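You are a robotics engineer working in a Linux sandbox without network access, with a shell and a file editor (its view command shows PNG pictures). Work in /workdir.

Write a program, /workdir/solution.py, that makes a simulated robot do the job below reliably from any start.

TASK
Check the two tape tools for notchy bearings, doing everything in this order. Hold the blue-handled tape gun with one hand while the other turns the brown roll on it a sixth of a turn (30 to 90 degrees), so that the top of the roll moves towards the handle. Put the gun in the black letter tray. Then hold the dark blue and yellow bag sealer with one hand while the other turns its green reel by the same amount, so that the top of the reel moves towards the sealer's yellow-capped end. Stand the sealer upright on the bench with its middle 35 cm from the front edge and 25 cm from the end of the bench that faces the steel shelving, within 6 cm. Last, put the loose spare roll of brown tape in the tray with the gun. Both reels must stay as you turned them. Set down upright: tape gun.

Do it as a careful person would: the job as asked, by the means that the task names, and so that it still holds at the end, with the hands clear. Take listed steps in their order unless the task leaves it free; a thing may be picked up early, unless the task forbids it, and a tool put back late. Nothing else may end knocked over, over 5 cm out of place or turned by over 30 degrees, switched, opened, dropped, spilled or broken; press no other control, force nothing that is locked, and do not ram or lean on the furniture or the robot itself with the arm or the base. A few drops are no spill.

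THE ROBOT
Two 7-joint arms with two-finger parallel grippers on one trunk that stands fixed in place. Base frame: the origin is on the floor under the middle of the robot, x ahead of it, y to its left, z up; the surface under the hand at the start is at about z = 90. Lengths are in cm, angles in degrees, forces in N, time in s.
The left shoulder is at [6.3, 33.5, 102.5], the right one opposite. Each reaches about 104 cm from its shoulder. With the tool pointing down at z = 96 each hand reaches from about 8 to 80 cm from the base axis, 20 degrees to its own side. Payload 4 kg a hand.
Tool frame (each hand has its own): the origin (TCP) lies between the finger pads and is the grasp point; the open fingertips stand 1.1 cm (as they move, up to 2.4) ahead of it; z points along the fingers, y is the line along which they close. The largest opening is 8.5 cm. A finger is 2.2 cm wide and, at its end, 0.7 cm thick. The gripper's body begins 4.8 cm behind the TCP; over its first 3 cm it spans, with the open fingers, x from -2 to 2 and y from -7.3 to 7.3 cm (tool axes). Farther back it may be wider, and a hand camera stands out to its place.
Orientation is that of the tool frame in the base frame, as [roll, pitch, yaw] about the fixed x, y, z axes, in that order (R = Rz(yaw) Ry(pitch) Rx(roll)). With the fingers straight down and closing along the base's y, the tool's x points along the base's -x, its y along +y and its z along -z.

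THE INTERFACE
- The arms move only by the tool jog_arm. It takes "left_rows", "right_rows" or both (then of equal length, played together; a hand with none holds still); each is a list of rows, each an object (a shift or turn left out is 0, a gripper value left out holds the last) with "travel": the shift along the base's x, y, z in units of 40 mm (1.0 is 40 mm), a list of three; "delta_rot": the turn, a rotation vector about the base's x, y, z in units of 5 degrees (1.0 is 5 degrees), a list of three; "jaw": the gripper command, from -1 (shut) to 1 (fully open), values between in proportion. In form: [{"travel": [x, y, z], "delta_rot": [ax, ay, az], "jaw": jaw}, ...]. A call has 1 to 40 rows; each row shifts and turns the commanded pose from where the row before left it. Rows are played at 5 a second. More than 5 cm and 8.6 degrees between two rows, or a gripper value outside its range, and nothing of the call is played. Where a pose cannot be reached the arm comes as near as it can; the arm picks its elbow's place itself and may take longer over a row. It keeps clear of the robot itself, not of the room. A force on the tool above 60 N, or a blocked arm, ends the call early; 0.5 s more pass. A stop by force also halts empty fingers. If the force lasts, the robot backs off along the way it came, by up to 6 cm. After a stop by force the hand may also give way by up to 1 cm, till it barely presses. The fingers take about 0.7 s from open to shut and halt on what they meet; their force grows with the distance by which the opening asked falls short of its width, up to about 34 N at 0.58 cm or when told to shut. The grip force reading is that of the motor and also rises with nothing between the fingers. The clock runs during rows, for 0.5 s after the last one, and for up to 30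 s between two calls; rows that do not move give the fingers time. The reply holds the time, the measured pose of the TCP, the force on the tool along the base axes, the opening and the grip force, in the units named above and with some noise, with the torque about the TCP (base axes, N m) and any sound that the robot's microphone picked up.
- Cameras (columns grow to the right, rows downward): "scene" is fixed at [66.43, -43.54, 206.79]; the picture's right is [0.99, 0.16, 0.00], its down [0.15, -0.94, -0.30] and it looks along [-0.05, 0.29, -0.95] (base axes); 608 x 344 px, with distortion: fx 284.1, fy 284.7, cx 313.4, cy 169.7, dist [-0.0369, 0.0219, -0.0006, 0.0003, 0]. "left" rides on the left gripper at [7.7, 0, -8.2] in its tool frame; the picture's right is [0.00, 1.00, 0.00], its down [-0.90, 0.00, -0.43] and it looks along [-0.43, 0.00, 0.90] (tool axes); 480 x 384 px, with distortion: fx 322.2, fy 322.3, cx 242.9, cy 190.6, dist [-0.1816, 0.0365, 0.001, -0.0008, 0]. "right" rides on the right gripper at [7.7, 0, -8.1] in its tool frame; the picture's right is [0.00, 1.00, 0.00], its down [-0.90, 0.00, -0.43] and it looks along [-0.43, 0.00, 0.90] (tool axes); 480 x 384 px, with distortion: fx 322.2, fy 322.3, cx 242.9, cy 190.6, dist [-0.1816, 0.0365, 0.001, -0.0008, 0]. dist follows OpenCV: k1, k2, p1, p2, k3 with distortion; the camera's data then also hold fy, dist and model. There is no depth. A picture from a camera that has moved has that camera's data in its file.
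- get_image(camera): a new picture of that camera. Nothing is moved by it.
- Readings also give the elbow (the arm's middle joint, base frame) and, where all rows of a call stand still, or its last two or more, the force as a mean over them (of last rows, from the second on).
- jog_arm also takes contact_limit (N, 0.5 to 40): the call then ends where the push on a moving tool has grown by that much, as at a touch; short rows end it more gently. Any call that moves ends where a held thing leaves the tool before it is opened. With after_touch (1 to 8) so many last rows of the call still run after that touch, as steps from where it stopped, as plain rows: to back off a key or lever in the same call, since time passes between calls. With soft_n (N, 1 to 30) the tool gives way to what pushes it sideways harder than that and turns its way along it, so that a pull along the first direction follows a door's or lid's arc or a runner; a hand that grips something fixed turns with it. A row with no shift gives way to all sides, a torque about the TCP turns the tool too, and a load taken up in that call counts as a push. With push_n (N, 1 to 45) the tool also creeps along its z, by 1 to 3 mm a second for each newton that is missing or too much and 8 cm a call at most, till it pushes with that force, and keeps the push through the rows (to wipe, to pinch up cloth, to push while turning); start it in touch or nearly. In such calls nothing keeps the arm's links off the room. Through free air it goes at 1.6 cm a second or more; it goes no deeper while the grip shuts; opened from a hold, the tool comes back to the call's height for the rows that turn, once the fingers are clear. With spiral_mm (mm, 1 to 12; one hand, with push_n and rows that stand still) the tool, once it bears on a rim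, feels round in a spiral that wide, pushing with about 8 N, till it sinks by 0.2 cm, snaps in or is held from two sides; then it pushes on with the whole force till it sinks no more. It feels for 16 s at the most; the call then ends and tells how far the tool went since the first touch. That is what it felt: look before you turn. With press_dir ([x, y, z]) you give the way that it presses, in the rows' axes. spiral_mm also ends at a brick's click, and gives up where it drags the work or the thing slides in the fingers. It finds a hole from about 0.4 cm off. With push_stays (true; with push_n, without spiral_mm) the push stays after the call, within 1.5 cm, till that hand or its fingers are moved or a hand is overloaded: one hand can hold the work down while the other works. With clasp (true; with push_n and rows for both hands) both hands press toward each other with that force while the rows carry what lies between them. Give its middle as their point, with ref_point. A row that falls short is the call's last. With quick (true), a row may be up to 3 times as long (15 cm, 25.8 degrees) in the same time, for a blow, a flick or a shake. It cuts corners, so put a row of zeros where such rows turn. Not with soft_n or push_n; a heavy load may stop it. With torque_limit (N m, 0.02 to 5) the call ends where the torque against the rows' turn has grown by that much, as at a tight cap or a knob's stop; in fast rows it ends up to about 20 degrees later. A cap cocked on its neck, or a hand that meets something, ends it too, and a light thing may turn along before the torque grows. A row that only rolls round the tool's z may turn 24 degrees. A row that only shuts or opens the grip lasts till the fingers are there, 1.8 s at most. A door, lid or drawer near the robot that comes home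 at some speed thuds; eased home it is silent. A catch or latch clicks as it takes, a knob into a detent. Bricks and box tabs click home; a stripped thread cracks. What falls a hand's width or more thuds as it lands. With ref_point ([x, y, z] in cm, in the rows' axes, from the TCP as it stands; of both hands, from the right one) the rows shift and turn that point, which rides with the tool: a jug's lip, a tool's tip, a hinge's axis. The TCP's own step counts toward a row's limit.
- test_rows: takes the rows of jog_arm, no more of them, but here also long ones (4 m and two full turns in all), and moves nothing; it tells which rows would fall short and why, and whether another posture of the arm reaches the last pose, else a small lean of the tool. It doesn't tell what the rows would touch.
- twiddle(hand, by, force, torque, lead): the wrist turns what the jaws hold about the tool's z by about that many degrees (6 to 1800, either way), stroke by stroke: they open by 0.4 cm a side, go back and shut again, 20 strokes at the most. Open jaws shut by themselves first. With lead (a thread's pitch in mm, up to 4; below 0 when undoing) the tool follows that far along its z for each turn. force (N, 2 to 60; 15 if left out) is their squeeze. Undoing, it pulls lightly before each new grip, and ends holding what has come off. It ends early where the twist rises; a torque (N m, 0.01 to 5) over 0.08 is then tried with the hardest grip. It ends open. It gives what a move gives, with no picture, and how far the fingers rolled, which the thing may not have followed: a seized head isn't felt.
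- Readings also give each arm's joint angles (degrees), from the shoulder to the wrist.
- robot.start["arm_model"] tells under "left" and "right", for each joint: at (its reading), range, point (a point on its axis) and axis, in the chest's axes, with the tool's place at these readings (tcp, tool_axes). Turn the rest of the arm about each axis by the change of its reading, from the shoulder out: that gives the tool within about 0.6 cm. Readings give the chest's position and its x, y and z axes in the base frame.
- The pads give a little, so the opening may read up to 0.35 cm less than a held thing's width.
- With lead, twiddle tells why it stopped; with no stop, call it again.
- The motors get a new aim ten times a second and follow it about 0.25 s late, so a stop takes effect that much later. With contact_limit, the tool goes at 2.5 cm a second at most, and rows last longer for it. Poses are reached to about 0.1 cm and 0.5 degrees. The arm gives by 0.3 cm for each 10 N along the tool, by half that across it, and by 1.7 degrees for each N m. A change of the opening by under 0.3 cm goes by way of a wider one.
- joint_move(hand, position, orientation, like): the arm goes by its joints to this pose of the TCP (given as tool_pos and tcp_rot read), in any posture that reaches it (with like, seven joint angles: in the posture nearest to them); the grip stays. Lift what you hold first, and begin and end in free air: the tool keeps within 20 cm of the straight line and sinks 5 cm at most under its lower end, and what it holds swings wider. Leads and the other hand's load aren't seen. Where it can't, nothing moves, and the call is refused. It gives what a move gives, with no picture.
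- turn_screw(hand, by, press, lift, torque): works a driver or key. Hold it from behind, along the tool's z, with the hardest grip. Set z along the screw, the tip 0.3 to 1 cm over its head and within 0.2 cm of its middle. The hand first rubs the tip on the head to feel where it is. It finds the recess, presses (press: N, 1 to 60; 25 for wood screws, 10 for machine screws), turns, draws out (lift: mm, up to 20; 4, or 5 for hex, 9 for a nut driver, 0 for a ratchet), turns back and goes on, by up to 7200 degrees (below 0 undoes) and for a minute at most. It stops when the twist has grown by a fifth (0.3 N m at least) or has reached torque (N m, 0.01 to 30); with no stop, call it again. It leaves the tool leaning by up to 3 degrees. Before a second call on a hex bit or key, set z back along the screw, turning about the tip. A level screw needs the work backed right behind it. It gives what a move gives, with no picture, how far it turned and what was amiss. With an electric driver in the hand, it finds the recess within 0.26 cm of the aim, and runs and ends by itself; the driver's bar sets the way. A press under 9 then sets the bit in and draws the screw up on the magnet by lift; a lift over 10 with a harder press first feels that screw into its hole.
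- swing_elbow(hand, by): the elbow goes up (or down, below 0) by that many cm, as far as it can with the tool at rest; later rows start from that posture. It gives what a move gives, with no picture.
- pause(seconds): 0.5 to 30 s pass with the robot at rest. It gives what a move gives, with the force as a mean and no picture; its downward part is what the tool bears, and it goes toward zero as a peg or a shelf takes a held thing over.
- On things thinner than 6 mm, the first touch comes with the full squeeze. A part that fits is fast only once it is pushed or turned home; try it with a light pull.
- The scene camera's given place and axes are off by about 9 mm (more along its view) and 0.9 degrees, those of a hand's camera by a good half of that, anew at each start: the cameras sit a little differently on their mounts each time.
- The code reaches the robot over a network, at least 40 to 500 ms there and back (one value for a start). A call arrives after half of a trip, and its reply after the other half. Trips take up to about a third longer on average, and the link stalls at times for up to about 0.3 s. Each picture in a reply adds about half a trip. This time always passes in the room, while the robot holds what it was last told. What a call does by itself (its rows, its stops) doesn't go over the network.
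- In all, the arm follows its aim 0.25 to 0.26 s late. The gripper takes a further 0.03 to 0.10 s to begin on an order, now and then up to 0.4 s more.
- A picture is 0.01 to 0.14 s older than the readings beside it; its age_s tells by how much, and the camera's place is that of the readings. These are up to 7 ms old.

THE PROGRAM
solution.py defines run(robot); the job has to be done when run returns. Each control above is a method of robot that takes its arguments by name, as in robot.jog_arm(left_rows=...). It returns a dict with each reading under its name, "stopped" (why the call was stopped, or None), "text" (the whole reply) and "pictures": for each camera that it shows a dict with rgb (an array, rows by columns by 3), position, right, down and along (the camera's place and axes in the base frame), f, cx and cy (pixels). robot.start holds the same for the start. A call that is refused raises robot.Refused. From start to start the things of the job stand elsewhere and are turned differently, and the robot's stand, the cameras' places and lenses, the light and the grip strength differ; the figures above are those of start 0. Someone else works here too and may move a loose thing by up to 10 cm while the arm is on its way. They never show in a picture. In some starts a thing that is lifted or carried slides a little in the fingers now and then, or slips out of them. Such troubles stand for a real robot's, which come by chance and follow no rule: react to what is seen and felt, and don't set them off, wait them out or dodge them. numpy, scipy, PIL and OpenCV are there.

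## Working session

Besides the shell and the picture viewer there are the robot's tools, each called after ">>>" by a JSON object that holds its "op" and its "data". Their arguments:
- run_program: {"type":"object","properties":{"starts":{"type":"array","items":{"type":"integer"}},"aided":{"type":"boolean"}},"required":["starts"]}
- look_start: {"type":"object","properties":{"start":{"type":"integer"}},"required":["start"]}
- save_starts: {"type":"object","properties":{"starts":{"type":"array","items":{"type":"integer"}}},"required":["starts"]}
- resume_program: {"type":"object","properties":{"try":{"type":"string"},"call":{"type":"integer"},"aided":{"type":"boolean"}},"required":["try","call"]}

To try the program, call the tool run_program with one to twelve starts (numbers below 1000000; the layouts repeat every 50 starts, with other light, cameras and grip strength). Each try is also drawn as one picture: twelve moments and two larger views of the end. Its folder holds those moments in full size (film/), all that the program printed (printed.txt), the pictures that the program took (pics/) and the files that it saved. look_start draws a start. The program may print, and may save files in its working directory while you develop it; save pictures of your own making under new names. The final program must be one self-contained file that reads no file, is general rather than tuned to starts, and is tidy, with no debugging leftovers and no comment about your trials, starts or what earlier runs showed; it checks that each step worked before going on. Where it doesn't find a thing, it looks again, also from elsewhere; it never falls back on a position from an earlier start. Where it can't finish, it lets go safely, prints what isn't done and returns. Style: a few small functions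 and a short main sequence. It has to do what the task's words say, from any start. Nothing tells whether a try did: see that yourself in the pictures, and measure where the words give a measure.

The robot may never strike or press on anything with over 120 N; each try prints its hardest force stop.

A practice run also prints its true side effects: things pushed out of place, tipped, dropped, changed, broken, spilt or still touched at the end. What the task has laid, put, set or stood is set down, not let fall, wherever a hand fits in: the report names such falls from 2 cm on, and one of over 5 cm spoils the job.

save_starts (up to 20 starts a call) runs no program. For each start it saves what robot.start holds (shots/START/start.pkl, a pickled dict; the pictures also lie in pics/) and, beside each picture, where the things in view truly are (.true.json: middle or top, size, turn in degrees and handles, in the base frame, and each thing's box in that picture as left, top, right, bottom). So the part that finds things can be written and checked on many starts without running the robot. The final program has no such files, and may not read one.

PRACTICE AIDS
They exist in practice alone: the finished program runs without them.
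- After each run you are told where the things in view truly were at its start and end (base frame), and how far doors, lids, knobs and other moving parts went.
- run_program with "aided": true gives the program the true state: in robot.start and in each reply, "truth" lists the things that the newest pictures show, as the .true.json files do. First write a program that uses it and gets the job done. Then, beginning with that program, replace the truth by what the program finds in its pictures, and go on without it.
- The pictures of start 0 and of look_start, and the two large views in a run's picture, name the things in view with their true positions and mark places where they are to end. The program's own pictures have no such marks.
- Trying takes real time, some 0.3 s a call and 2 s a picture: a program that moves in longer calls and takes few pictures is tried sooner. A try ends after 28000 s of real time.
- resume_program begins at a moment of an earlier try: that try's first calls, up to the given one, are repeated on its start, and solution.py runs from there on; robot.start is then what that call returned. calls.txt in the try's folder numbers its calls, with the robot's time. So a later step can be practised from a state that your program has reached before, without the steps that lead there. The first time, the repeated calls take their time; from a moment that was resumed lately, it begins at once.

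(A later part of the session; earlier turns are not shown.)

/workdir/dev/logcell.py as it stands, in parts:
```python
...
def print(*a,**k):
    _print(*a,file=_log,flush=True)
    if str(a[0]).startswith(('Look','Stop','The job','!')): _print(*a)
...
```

View /tmp/m98.png

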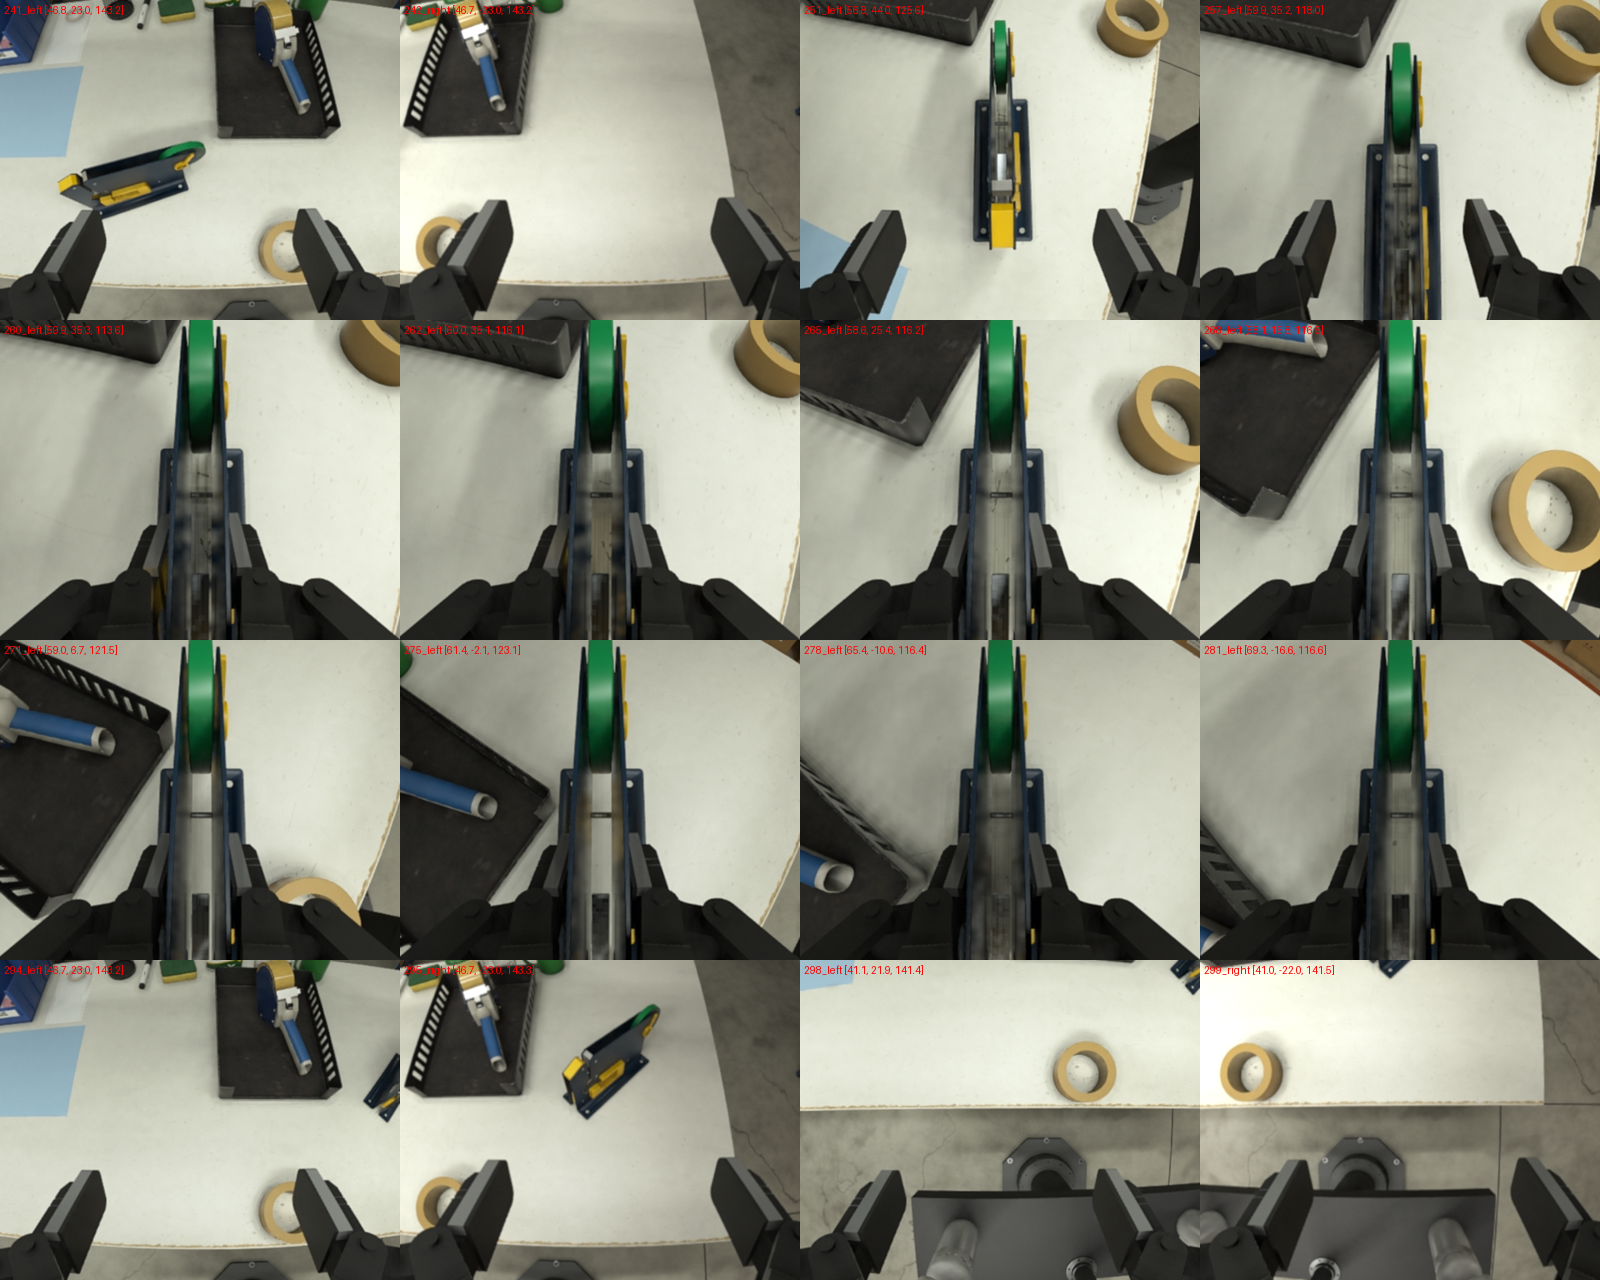

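View /tmp/m106.png

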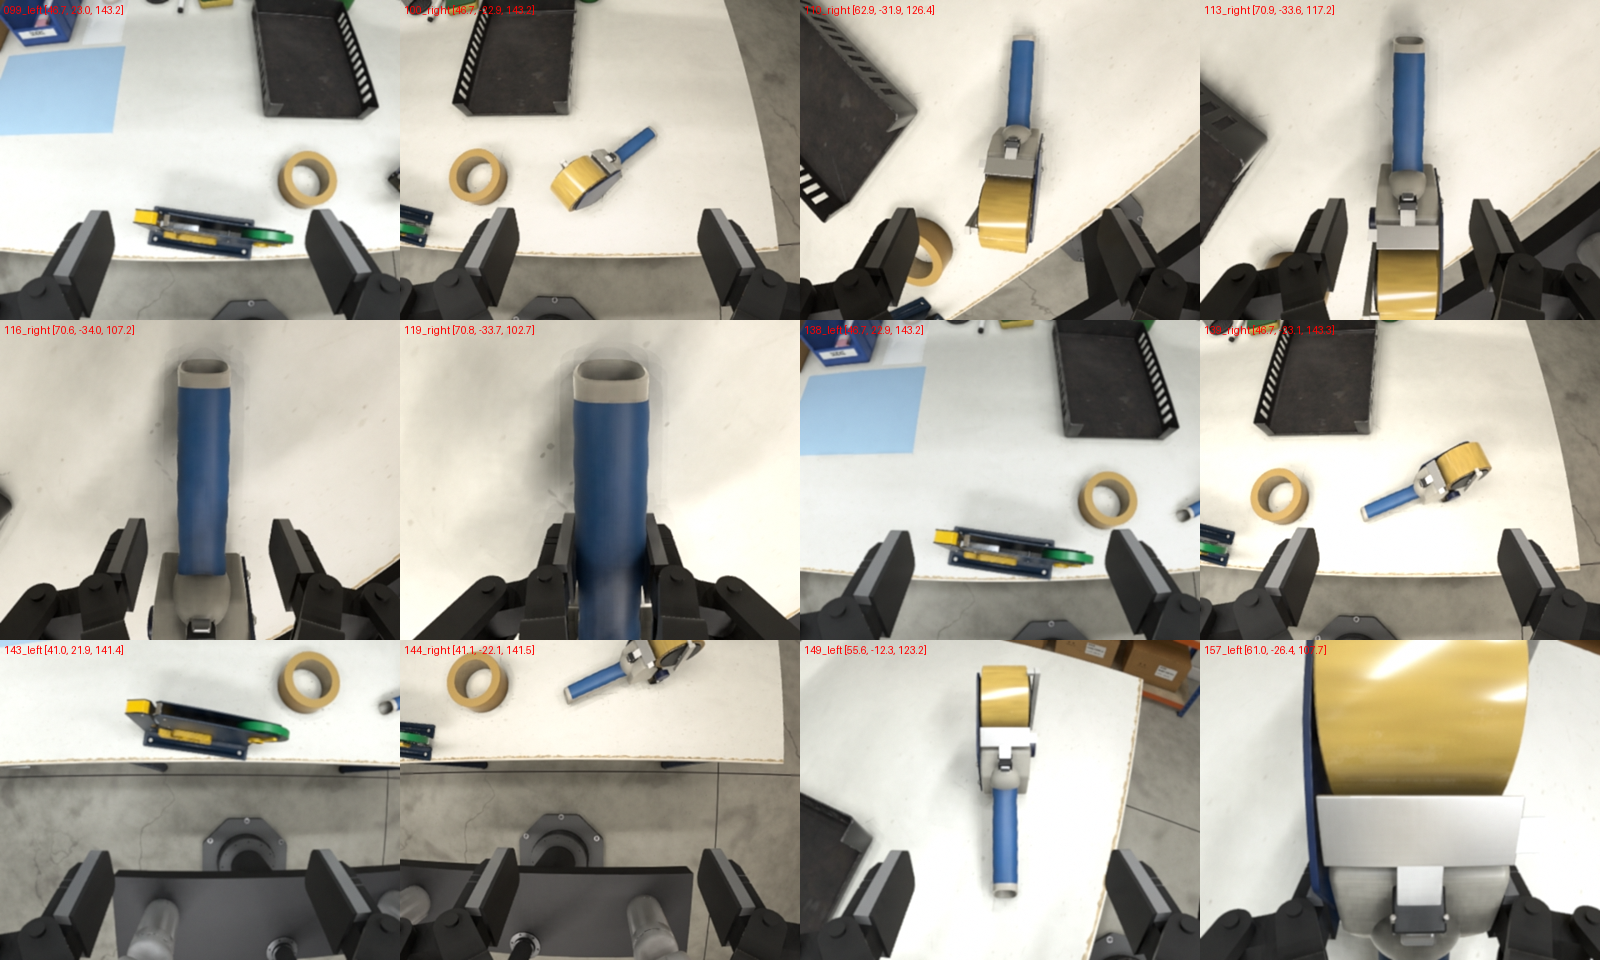

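View /workdir/runs/020_start98/film.png

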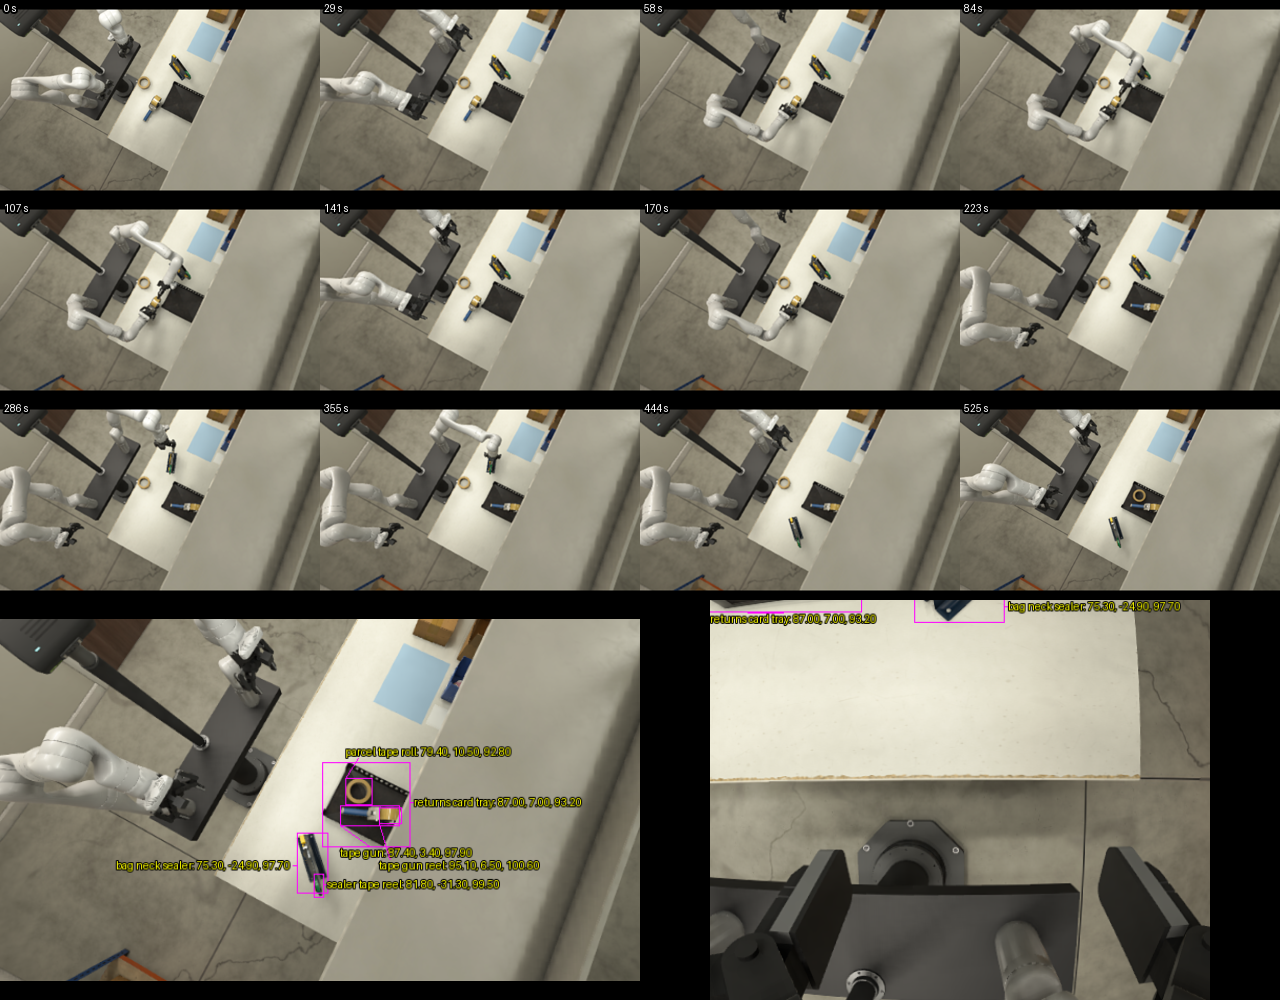

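```bash
cd /workdir && ls runs/020_start98/film; cat src/a_geom.py; cat src/d_plan.py
```

```text
00_0s.png
01_29s.png
02_58s.png
03_84s.png
04_107s.png
05_141s.png
06_170s.png
07_223s.png
08_286s.png
09_355s.png
10_444s.png
11_525s.png
"""Turn the reels of a tape gun and a bag sealer, then put both tools and a spare roll away.

Poses are 4 x 4 matrices in centimetres; most helpers take stacks of them.
"""
from contextlib import suppress
from copy import deepcopy
from dataclasses import dataclass, replace
from itertools import product

import cv2
import numpy as np
from scipy.optimize import least_squares, minimize
from scipy.spatial.transform import Rotation

BENCH_Z = 90.0
HANDS = ("left", "right")
SIDE = {"left": 1, "right": -1}


class Trouble(Exception):
    """A step went wrong in a way that a fresh look and another try may cure."""


class Dropped(Trouble):
    """A thing has left the fingers before it was set down."""


class GiveUp(Exception):
    """The job cannot be finished."""


# ---------------------------------------------------------------- geometry

def shift(x=0.0, y=0.0, z=0.0):
    offset = np.stack(np.broadcast_arrays(x, y, z), -1)
    pose = np.tile(np.eye(4), offset.shape[:-1] + (1, 1))
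    pose[..., :3, 3] = offset
    return pose


def spin(axis, degrees):
    angle = np.radians(degrees)
    i, j = {"x": (1, 2), "y": (2, 0), "z": (0, 1)}[axis]
    pose = np.tile(np.eye(4), np.shape(angle) + (1, 1))
    pose[..., i, i] = pose[..., j, j] = np.cos(angle)
    pose[..., j, i], pose[..., i, j] = np.sin(angle), -np.sin(angle)
    return pose


def standing(x, y, yaw, z=BENCH_Z):
    return shift(x, y, z) @ spin("z", yaw)


def moved(pose, offset):
    pose = pose.copy()
    pose[..., :3, 3] += offset
    return pose


def apply(pose, points):
    return points @ np.swapaxes(pose[..., :3, :3], -1, -2) + pose[..., None, :3, 3]


def yaw_of(pose):
    """Heading of a thing, taken from its long axis y."""
    return np.degrees(np.arctan2(-pose[..., 0, 1], pose[..., 1, 1]))


def wrap(degrees):
    return (degrees + 180) % 360 - 180


def dot(a, b):
    return (a * b).sum(-1)


def length(v):
    return np.linalg.norm(v, axis=-1)


def rotation_between(a, b):
    return Rotation.from_matrix(b[:3, :3] @ a[:3, :3].T).as_rotvec(degrees=True)


def grid(*axes):
    return np.array(list(product(*axes)), float).T


UP = np.array([0.0, 0.0, 1.0])
DOWN = spin("z", 90) @ spin("x", 180)  # fingers down, closing along x, camera on the +y side


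# ---------------------------------------------------------------- reach and clearance

UPPER_ARM, FOREARM, WRIST_TO_TCP = 42.08, 31.43, 30.95
FULL_REACH = 72.6
CLEAR_Z = BENCH_Z + 19   # a hand this high is above everything within reach
TRAVEL_Z = BENCH_Z + 28


def shoulder(hand):
    return np.array([6.2, 33.5 * SIDE[hand], 102.5])


def wrist(tool):
    return tool[..., :3, 3] - WRIST_TO_TCP * tool[..., :3, 2]


def posture(hand, tool):
    """Joint angles that reach a tool pose with the elbow up, and the elbow's place."""
    x, z = tool[..., :3, 0], tool[..., :3, 2]
    w = wrist(tool) - shoulder(hand)
    span = np.clip(length(w), 11, UPPER_ARM + FOREARM - 0.1)
    heading = np.arctan2(w[..., 1], w[..., 0])
    bend = np.arccos((span ** 2 - UPPER_ARM ** 2 - FOREARM ** 2) / (2 * UPPER_ARM * FOREARM))
    pitch = np.arccos(w[..., 2] / length(w)) - np.arctan2(FOREARM * np.sin(bend), UPPER_ARM + FOREARM * np.cos(bend))
    upper, fore = (np.stack([np.cos(heading) * np.sin(a), np.sin(heading) * np.sin(a), np.cos(a)], -1)
                   for a in (pitch, pitch + bend))
    hinge = np.stack([-np.sin(heading), np.cos(heading), 0 * heading], -1)
    axis = np.cross(fore, z)
    outward = np.cross(z, axis)
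    twist = np.arctan2(dot(np.cross(hinge, axis), fore), dot(hinge, axis))
    roll = np.arctan2(dot(np.cross(outward, x), z), dot(outward, x))
    flex = np.arccos(np.clip(dot(fore, z), -1, 1))
    side = SIDE[hand]
    joints = np.stack([-side * heading, pitch, 0 * pitch, bend, side * twist, flex, side * roll], -1)
    return np.degrees(joints), shoulder(hand) + UPPER_ARM * upper


def leaned(hand, tool):
    """The tool pose, leaned about the TCP as far as an arm at the end of its reach demands."""
    w = wrist(tool) - shoulder(hand)
    axis = np.cross(tool[..., :3, 2], w / length(w)[..., None])
    amount = np.maximum(length(w) - FULL_REACH, 0) / (WRIST_TO_TCP * dot(axis, axis).clip(0.1))
    far, tool = amount > 0, tool.copy()
    if far.any():
        tool[far, :3, :3] = Rotation.from_rotvec(amount[far, None] * axis[far]).as_matrix() @ tool[far, :3, :3]
    return tool


def strain(hand, tool):
    """0 for an easy pose, growing towards the arm's limits, infinite beyond them."""
    joints = abs(posture(hand, leaned(hand, tool))[0])
    span = length(wrist(tool) - shoulder(hand))
    lacking = np.maximum(span - FULL_REACH, 0)
    used = np.stack([(span - lacking - 62) / 11, (38 - span) / 9, lacking / 6.5, (26 - wrist(tool)[..., 0]) / 10,
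                     (joints[..., 4] - 80) / 45, (joints[..., 5] - 95) / 14, (30 - joints[..., 5]) / 18,
                     (joints[..., 6] - 110) / 45], -1).clip(0)
    return np.where(used.max(-1) > 1, np.inf, (used ** 2).sum(-1) + 4 * lacking)


def raised(hand, tool, height):
    """The tool pose lifted to at least this height, and drawn in as far as the reach demands."""
    tool = moved(tool, UP * np.maximum(height - tool[..., 2, 3:], 0))
    w = wrist(tool) - shoulder(hand)
    allowed = np.sqrt(np.maximum((FULL_REACH - 2) ** 2 - w[..., 2:] ** 2, 0))
    level = w * (1, 1, 0)
    return moved(tool, level * np.minimum(allowed / length(level)[..., None] - 1, 0))


def eased(hand, tool):
    """The tool pose, drawn in towards the shoulder until the arm has some play."""
    inward = (shoulder(hand) - wrist(tool)) * (1, 1, 0)
    steps = np.arange(25.0)
    tools = moved(np.tile(tool, (25, 1, 1)), steps[:, None] * inward / length(inward))
    return tools[np.argmin(strain(hand, tools) + 0.08 * steps)]


def way_out(hand, tool):
    """Two poses by which open fingers leave a grip: just off the thing, then above everything."""
    y = tool[..., :3, 1]
    off = moved(tool, 4.5 * (UP - y * y[..., 2:]))
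    back = np.maximum(CLEAR_Z - off[..., 2, 3:], 3) / np.maximum(-off[..., 2:3, 2], 0.5)
    return off, raised(hand, moved(off, -back * off[..., :3, 2]), CLEAR_Z)


CAMERA = shift(7.7, 0, -8.15) @ spin("y", -25.5) @ spin("z", 90)  # in the tool frame


def viewing(hand, tool, target):
    """A pose within reach, turned much like this one, from which the hand's camera faces the target."""
    about_x, about_y = grid(range(-45, 46, 15), range(-45, 46, 15))
    tools = spin("x", about_x) @ spin("y", about_y) @ tool
    camera = tools @ CAMERA
    ray = camera[:, :3, 2] - 0.1 * camera[:, :3, 1]
    tools = moved(tools, target - camera[:, :3, 3])
    distance = np.maximum(28, (CLEAR_Z + 1 - tools[:, 2, 3]) / np.maximum(-ray[:, 2], 0.1))
    tools = moved(tools, -distance[:, None] * ray)
    too_level = (tools[:, 2, 2] > -0.5) | (ray[:, 2] > -0.7)
    cost = strain(hand, tools).clip(0, 20) + np.hypot(about_x, about_y) / 25 + distance / 8 + 50 * too_level
    return eased(hand, tools[np.argmin(cost)])


# x, y, height and tilt of the left hand; the first two show the far and the near part of the bench
VANTAGES = [(47, 23, 42, 45), (37, 22, 41, 22), (48, 14, 46, 35), (55, 33, 42, 45), (66, 25, 38, 35)]


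def overview(hand, vantage=VANTAGES[0]):
    x, y, height, tilt = vantage
    return standing(x, y * SIDE[hand], -90, BENCH_Z + height) @ spin("x", tilt) @ DOWN


def fingertip(opening):
    """How far the fingertips stand ahead of the TCP."""
    return 2.35 - 1.25 * (opening / 8.5) ** 2


def hand_balls(opening):
    """Balls (x, y, z, radius) that cover the gripper, its camera and the wrist."""
    half, tip = opening / 2, fingertip(opening)
    finger = [(half + 0.35, tip - 0.45, 0.5), (half + 0.6, tip - 2, 0.7),
              (half + 1.1, tip - 3.8, 1.1), (half * 0.55 + 3.4, -4.2, 1.2), (5.9, -6.6, 1.4)]
    balls = [(x * (1.2 - min(r, 1.2)), side * y, z, r) for y, z, r in finger for x in (-1, 1) for side in (-1, 1)]
    balls += [(0, y, -6.8, 2.3) for y in (-3, 0, 3)] + [(0, 0, z, 4.5) for z in range(-12, -33, -4)]
    balls += [(8.3, 0, -9.5, 2.5), (6.5, -2.5, -17, 3), (6.5, 2.5, -17, 3)]
    return np.unique(np.array(balls, float), axis=0)


def arm_balls(hand, tool, opening):
    balls = hand_balls(opening)
    elbow = posture(hand, tool)[1]
    links = np.vstack([np.linspace(shoulder(hand), elbow, 8), np.linspace(elbow, wrist(tool), 7)])
    return np.vstack([apply(tool, balls[:, :3]), links]), np.r_[balls[:, 3], np.full(len(links), 5.0)]


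def outline(thing):
    """Points round a thing's footprint, in its own frame."""
    points = []
    for x, y, half_x, half_y, radius, _ in thing.blocks:
        corners = np.array([(1, 1), (-1, 1), (-1, -1), (1, -1), (1, 1)]) * (half_x, half_y)
        edge = np.vstack([np.linspace(a, b, int(length(b - a) / 1.5) + 1, endpoint=False)
                          for a, b in zip(corners, corners[1:])])
        core = edge.clip(radius - corners[0], corners[0] - radius)
        edge = core + (edge - core) * radius / np.maximum(length(edge - core), 1e-6)[:, None]
        points.append(np.c_[edge + (x, y), np.zeros(len(edge))])
    return np.vstack(points)


def distance_to(things, points):
    """Distance of each point from the nearest of these things."""
    nearest = np.full(points.shape[:-1], 99.0)
    for thing in things:
        local = apply(np.linalg.inv(thing.pose), points)
        for x, y, half_x, half_y, radius, top in thing.blocks:
            aside = np.hypot(np.maximum(abs(local[..., 0] - x) - half_x + radius, 0),
                             np.maximum(abs(local[..., 1] - y) - half_y + radius, 0)) - radius
            nearest = np.minimum(nearest, np.hypot(np.maximum(aside, 0), np.maximum(local[..., 2] - top, 0)))
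    return nearest


def hand_gap(things, tool, opening):
    balls = hand_balls(opening)
    centres = apply(tool, balls[:, :3])
    return (np.minimum(distance_to(things, centres), centres[..., 2] - BENCH_Z + 0.5) - balls[:, 3]).min(-1)


def crowding(gap, least, ample):
    """0 with ample room, growing as the gap narrows, infinite below the least."""
    return np.where(gap < least, np.inf, 3 * (np.maximum(ample - gap, 0) / (ample - least)) ** 2)


def grip_costs(hand, poses, grip, others):
    """How awkward it is to take or leave a thing that stands at these poses."""
    tool = poses @ grip.pose
    cost = strain(hand, tool)
    fine = np.isfinite(cost)
    if fine.any():
        at = tool[fine]
        off, above = way_out(hand, at)
        stages = [at, (at + off) / 2, off, (2 * off + above) / 3, (off + 2 * above) / 3]
        gap = np.min([hand_gap(others, stage, grip.opening) for stage in stages], 0)
        cost[fine] += crowding(gap, 0.6, 2.0) + (strain(hand, off) + strain(hand, above)) / 4
    return cost


# ---------------------------------------------------------------- planning

@dataclass
class Carry:
    hand: str
    grip: Grip
    goal: np.ndarray  # the pose in which the thing is set down
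    cost: float
    easy = 16.0       # the cost up to which no better spot is looked for


@dataclass
class Turn:
    hand: str         # the one that holds
    grip: Grip
    finger: np.ndarray  # the other hand's pose in mid-stroke, in the thing's frame
    cost: float
    easy = 7.0


def other(hand):
    return HANDS[hand == "left"]


def carry_path(hand, thing, grip, start, goal, others):
    """The cheapest way for a held thing that stays low and clear, with its cost."""
    best, best_cost = None, np.inf
    a, b = start[:3, 3], goal[:3, 3]
    turn = wrap(yaw_of(goal) - yaw_of(start))
    part = np.linspace(0, 1, int(max(length(b - a) / 2.5, abs(turn) / 8)) + 4)
    aside = np.cross(UP, b - a) / max(length(b - a), 1)
    footprint = outline(thing)
    heights = BENCH_Z + np.array([2.5, 7.5, 9.2, 18.0] if grip.lifts else [0.6])
    for yaw, bow in product((turn, turn - np.copysign(360, turn)), (0, -8, 8, -16, 16)):
        places = a + part[:, None] * (b - a) + bow * np.sin(np.pi * part)[:, None] * aside
        levels = standing(places[:, 0], places[:, 1], yaw_of(start) + yaw * part, heights[:, None])
        gaps = np.minimum(distance_to(others, apply(levels, footprint)).min(-1),
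                          hand_gap(others, levels @ grip.pose, grip.width))
        free = gaps > np.minimum(2.0, gaps[0, [0, -1]].min() - 0.3).clip(0.8)
        free = np.logical_and.accumulate(free[::-1])[::-1]
        if not free[-1].all():
            continue
        level = free.argmax(0)
        level = np.maximum(level[1:], level[:-1])
        steps = np.arange(len(level))
        path = np.stack([levels[level, steps], levels[level, steps + 1]], 1).reshape(-1, 4, 4)
        roll = posture(hand, path @ grip.pose)[0][:, 6]
        cost = (strain(hand, path @ grip.pose).max() / 2 + abs(bow) / 16 + abs(yaw) / 180
                + (heights[level] - heights[0]).max() / 4 + (heights[level] - heights[0]).mean() / 4)
        if cost < best_cost and abs(np.diff(roll)).max() < 60:
            best, best_cost = path, cost
    return best, best_cost


def plan_carry(thing, start, goals, goal_costs, others):
    """Choose a hand, a grip and one of the goals, or return None."""
    options = []
    goal_costs = goal_costs + abs(wrap(yaw_of(goals) - yaw_of(start))) / 180
    for hand, grips in product(HANDS, thing.grips):
        if not grips.lifts and max(start[2, 3], goals[:, 2, 3].max()) > BENCH_Z + 0.1:
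            continue
        taking = grips.cost + grip_costs(hand, start, grips, others)
        for g in np.argsort(taking)[:min(24, np.isfinite(taking).sum())]:
            cost = taking[g] + goal_costs + grip_costs(hand, goals, grips[g], others)
            options += [(cost[k], hand, grips[g], goals[k]) for k in np.argsort(cost)[:3] if np.isfinite(cost[k])]
    best = None
    for rank, (cost, hand, grip, goal) in enumerate(sorted(options, key=lambda option: option[0])[:30]):
        if best and rank > 5:
            break
        path, path_cost = carry_path(hand, thing, grip, start, goal, others)
        if path is not None and (best is None or cost + path_cost < best.cost):
            best = Carry(hand, grip, goal, cost + path_cost)
    return best


WANTED_TURN = 60.0  # degrees


def reel_stroke(reel, finger, degrees):
    """The way of a shut fingertip that rolls the reel's top towards -y: tool poses and the rim's
    normals, in the thing's frame. The tip bears with one edge, then flat, then with the other edge."""
    middle = np.arctan2(finger[1, 3] - reel.y, finger[2, 3] - reel.z)
    tangent = np.array([0, np.cos(middle), -np.sin(middle)])
    flat = 1.1 * abs(tangent @ finger[:3, 0]) + 0.7 * abs(tangent @ finger[:3, 1])
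    along = np.linspace(1, -1, 9) * reel.radius * np.radians(degrees) / 2
    angle = middle + (along - along.clip(-flat, flat)) / reel.radius
    normals = np.stack([0 * angle, np.sin(angle), np.cos(angle)], -1)
    offsets = reel.radius * (normals - normals[4]) + along.clip(-flat, flat)[:, None] * tangent
    return moved(np.tile(finger, (9, 1, 1)), offsets), normals


def finger_way(hand, tools, normals):
    """Poses by which the turning hand comes to the rim and leaves it again."""
    near, off = moved(tools[0], 2.5 * normals[0]), moved(tools[-1], 2.5 * normals[-1])
    away = -5 * tools[0, :3, 2]
    return raised(hand, moved(near, away), CLEAR_Z), near, off, raised(hand, moved(off, away), CLEAR_Z)


def plan_turn(thing, pose, others):
    """Choose the holding hand, its grip and the pose of the turning hand, or return None."""
    reel = thing.reel
    angle, lean, roll = grid((35, 50), range(-reel.max_lean, reel.max_lean + 1, 15), (-90, 0, 90))
    fingers = (shift(0, reel.y, reel.z) @ spin("x", -angle) @ shift(z=reel.radius + 0.6 * abs(np.sin(np.radians(lean))))
               @ spin("y", lean) @ spin("z", roll + 180) @ DOWN @ shift(z=-fingertip(0)))
    fingers[:, 0, 3] = np.sin(np.radians(lean)) * (fingertip(0) + 0.4)
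    best = None
    for hand, grips in product(HANDS, thing.grips):
        turner = other(hand)
        holding = grips.cost + grip_costs(hand, pose, grips, others)
        costs = holding[:, None] + abs(lean) / 20 + 0.3 * (roll == 0) + strain(turner, pose @ fingers)
        for index in np.argsort(costs, None)[:40]:
            g, f = np.unravel_index(index, costs.shape)
            if not costs[g, f] < (best.cost if best else np.inf):
                break
            tools, normals = reel_stroke(reel, fingers[f], WANTED_TURN)
            tools, normals = pose @ tools, normals @ pose[:3, :3].T
            way = np.array([tools[0], tools[-1], *finger_way(turner, tools, normals)])
            held, held_radii = arm_balls(hand, pose @ grips.pose[g], grips.width)
            apart = min((length(centres[:, None] - held) - radii[:, None] - held_radii).min()
                        for centres, radii in (arm_balls(turner, tool, 0) for tool in way))
            cost = (costs[g, f] + strain(turner, way).max() / 2 + crowding(apart, 2.5, 6.0)
                    + crowding(hand_gap(others, way, 0).min(), 1.5, 3.0))
            if cost < (best.cost if best else np.inf):
                best = Turn(hand, grips[g], fingers[f], cost)
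    return best


def bench_spots(thing, corner, others, xs, ys, yaws):
    """Poses on the free bench, given from its corner, and how crowded each is."""
    spots = corner @ standing(*grid(xs, ys, yaws), 0.0)
    points = apply(spots, outline(thing))
    gap = np.minimum(distance_to(others, points).min(-1), apply(np.linalg.inv(corner), points)[..., :2].min((-1, -2)))
    for item in others:
        half = np.max([np.abs(block[:2]) + block[2:4] for block in item.blocks], 0)
        gap[(abs(apply(np.linalg.inv(item.pose), spots[:, :3, 3])[:, :2]) < half).all(-1)] = 0
    cost = crowding(gap, 2.0, 5.0)
    return spots[np.isfinite(cost)], cost[np.isfinite(cost)]


def plan_relay(thing, corner, others, plan_next):
    """A carry to a free spot on the bench from which the next step can be done, or None."""
    spots, costs = bench_spots(thing, corner, others, range(10, 36, 5), range(20, 86, 5), range(0, 360, 20))
    costs += length(spots[:, :3, 3] - thing.pose[:3, 3]) / 30 + abs(wrap(yaw_of(spots) - yaw_of(thing.pose))) / 180
    for hand in HANDS:
        costs += (thing.grips[0].cost + strain(hand, spots[:, None] @ thing.grips[0].pose)).min(-1).clip(0, 6)
    best, found = None, 0
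    for k in np.argsort(costs)[:150]:
        carry = plan_carry(thing, thing.pose, spots[k:k + 1], costs[k:k + 1], others)
        following = carry and plan_next(spots[k])
        if following:
            found += carry.cost < carry.easy and following.cost < following.easy
            carry.cost += following.cost
            best = carry if best is None or carry.cost < best.cost else best
            if found == 6:
                break
    return best


def tray_spots(thing, tray, others, yaws):
    """Poses on the tray's floor, and how crowded each is."""
    x, y, yaw = grid(np.arange(-7.5, 8, 1.25), np.arange(-10, 10.1, 2), yaws)
    local = standing(x, y, yaw, TRAY_FLOOR[2])
    points = apply(local, outline(thing))
    gap = np.minimum((TRAY_FLOOR[:2] - abs(points[..., :2])).min((-1, -2)),
                     distance_to(others, apply(tray.pose, points)).min(-1))
    cost = crowding(gap, 1.0, 3.0)
    return tray.pose @ local[np.isfinite(cost)], cost[np.isfinite(cost)]


def cost_to_follow(thing, spots, follower, tray):
    """For each of a thing's spots in the tray, how awkward it is to put the follower in as well."""
    places, costs = tray_spots(follower, tray, [], [0])
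    grips = follower.grips[0]
    costs = costs[:, None] + grips.cost + np.minimum(*(grip_costs(h, places[:, None], grips, [tray]) for h in HANDS))
    place, grip = np.nonzero(np.isfinite(costs) & (costs <= np.sort(costs)[:, 5:6]))
    tools, costs = places[place] @ grips.pose[grip], costs[place, grip]
    footprints = apply(places, outline(follower))
    result = np.full(len(spots), np.inf)
    for k, spot in enumerate(spots):
        there = [replace(thing, pose=spot)]
        cost = costs + crowding(distance_to(there, footprints).min(-1), 1.5, 3.0)[place]
        fine = np.argsort(cost)[:min(np.isfinite(cost).sum(), 20)]
        if len(fine):
            gap = np.minimum(*(hand_gap(there, moved(tools[fine], UP * h), grips.opening) for h in (0, 4.5)))
            result[k] = (cost[fine] + crowding(gap, 1.2, 2.5)).min()
    return result
```

```bash
cd /workdir && cat > solution.py <<'E'
def run(robot):
    print(robot.start["text"])
    print(robot.pause(seconds=0.5)["text"])
    for c in ("scene", "left", "right"):
        robot.get_image(camera=c)
E
```

```text
(no output)
```

>>> {"op": "resume_program", "data": {"try": "020_start98", "call": 245}}

```text
start 98: the program ran to its end; ended at 434 s after 4 calls; force stops 0; side effects: bag sealer is still touched; picture: runs/021_start98/film.png
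truly, at the start (base frame, cm): tape gun middle [64.0, -11.4, 97.5], turned -6.0 degrees; tape gun reel middle [64.6, -3.1, 100.2], turned to 0.0 degrees (shut 0.0, open 360.0); card tray top [87.0, 7.0, 90.4], turned -90.0 degrees; bag neck sealer middle [69.4, 32.1, 97.7], turned -115.0 degrees; sealer tape reel middle [77.6, 28.2, 99.5], turned to -0.0 degrees (shut 0.0, open 360.0); packing bench end top [83.5, -28.5, 90.0], turned -90.0 degrees; parcel tape roll middle [46.5, 6.9, 92.4], turned -16.0 degrees; returns card tray middle [87.0, 7.0, 93.2], turned -90.0 degrees; sealer tape arm middle [64.8, 34.3, 97.2], turned to -0.0 degrees (shut 0.0, open 20.0)
truly, at the end (base frame, cm): tape gun middle [87.4, 3.4, 97.9], turned -70.0 degrees; tape gun reel middle [95.1, 6.5, 100.6], turned to 56.2 degrees (shut 0.0, open 360.0); bag neck sealer middle [75.2, -24.8, 97.7], turned -135.0 degrees; sealer tape reel middle [81.6, -31.2, 99.5], turned to 63.4 degrees (shut 0.0, open 360.0); packing bench end top [83.5, -28.5, 90.0], turned -90.0 degrees; parcel tape roll middle [46.5, 6.9, 92.4], turned -16.0 degrees; returns card tray middle [87.0, 7.0, 93.2], turned -90.0 degrees; sealer tape arm middle [71.6, -21.2, 97.2], turned to -0.0 degrees (shut 0.0, open 20.0)
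truly, parts that move: tape gun reel turns from 0 (shut) to 360 (open) degrees: 0 at the start, -0.3 to 56.2 on the way, 56.2 at the end; sealer tape reel turns from 0 (shut) to 360 (open) degrees: -0 at the start, -0.7 to 65.5 on the way, 63.4 at the end; sealer tape arm turns from 0 (shut) to 20 (open) degrees: -0 at the start, -0 to -0 on the way, -0 at the end
time_s: 431.3
left_tool_pos: [74.4, -23.95, 102.52]
left_tcp_rot: [-179.8, -40.9, -44.7]
left_force: [2.3, -0.8, -5.4]
left_ft_torque: [0.02, 0.05, -0.02]
left_gripper_width: 2.41
left_finger_force: 33.1
left_joint angles: [40.1, 63.5, 12.3, 17.9, -17.4, 58.5, 9.7]
left_elbow: [35.13, 8.93, 121.27]
right_tool_pos: [33.03, -46.96, 121.99]
right_tcp_rot: [179.7, -14.9, 0.1]
right_force: [0.0, 0.3, 0.1]
right_ft_torque: [-0.01, 0.0, 0.03]
right_gripper_width: 8.52
right_finger_force: 0.1
right_joint angles: [-33.4, -9.5, 2.2, 84.9, -8.0, 92.2, 34.4]
right_elbow: [-0.06, -29.71, 143.86]
left joints allow a turn about the tool's z of: [170.0, -190.0]
chest position: [0.03, -0.02, 102.5]
chest axes: [[1.0, 0.0, -0.0002], [0.0, 1.0, 0.0], [0.0002, 0.0, 1.0]]
stops so far: 1
stopped in row 7 (left hand): the arm was blocked; the commanded pose is now the measured one
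time_s: 432.5
left_tool_pos: [74.43, -23.99, 102.55]
left_tcp_rot: [-179.8, -41.1, -44.8]
left_force: [-0.3, 0.4, -5.3]
left_mean force: [-0.26, 0.38, -5.35]
left_ft_torque: [-0.03, -0.11, 0.06]
left_gripper_width: 2.41
left_finger_force: 33.7
left_joint angles: [40.1, 63.4, 12.3, 18.3, -17.4, 58.1, 9.8]
left_elbow: [35.22, 9.17, 121.23]
right_tool_pos: [33.02, -46.96, 121.99]
right_tcp_rot: [179.7, -14.9, 0.1]
right_force: [0.4, 0.5, 0.4]
right_mean force: [0.27, -0.03, 0.07]
right_ft_torque: [0.0, 0.0, -0.01]
right_gripper_width: 8.52
right_finger_force: 0.1
right_joint angles: [-33.4, -9.5, 2.2, 84.9, -8.0, 92.2, 34.4]
right_elbow: [-0.06, -29.71, 143.86]
chest position: [0.02, -0.02, 102.5]
chest axes: [[1.0, 0.0, -0.0001], [0.0, 1.0, 0.0001], [0.0001, -0.0001, 1.0]]
stops so far: 1
```

```bash
cd /workdir && cat solution.py | head -8; cp dev/final_v5.py solution.py && cmp solution.py runs/020_start98/solution.py && echo "restored: same as the file of the last tries"; ls runs/021_start98 runs/021_start98/pics runs/021_start98/film
```

```text
def run(robot):
    print(robot.start["text"])
    print(robot.pause(seconds=0.5)["text"])
    for c in ("scene", "left", "right"):
        robot.get_image(camera=c)
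restored: same as the file of the last tries
runs/021_start98:
calls.txt
film
film.png
pics
printed.txt
solution.py

runs/021_start98/film:
00_0s.png
01_29s.png
02_49s.png
03_78s.png
04_100s.png
05_121s.png
06_159s.png
07_194s.png
08_252s.png
09_319s.png
10_375s.png
11_434s.png

runs/021_start98/pics:
286_scene.json
286_scene.png
287_left.json
287_left.png
288_right.json
288_right.png
```

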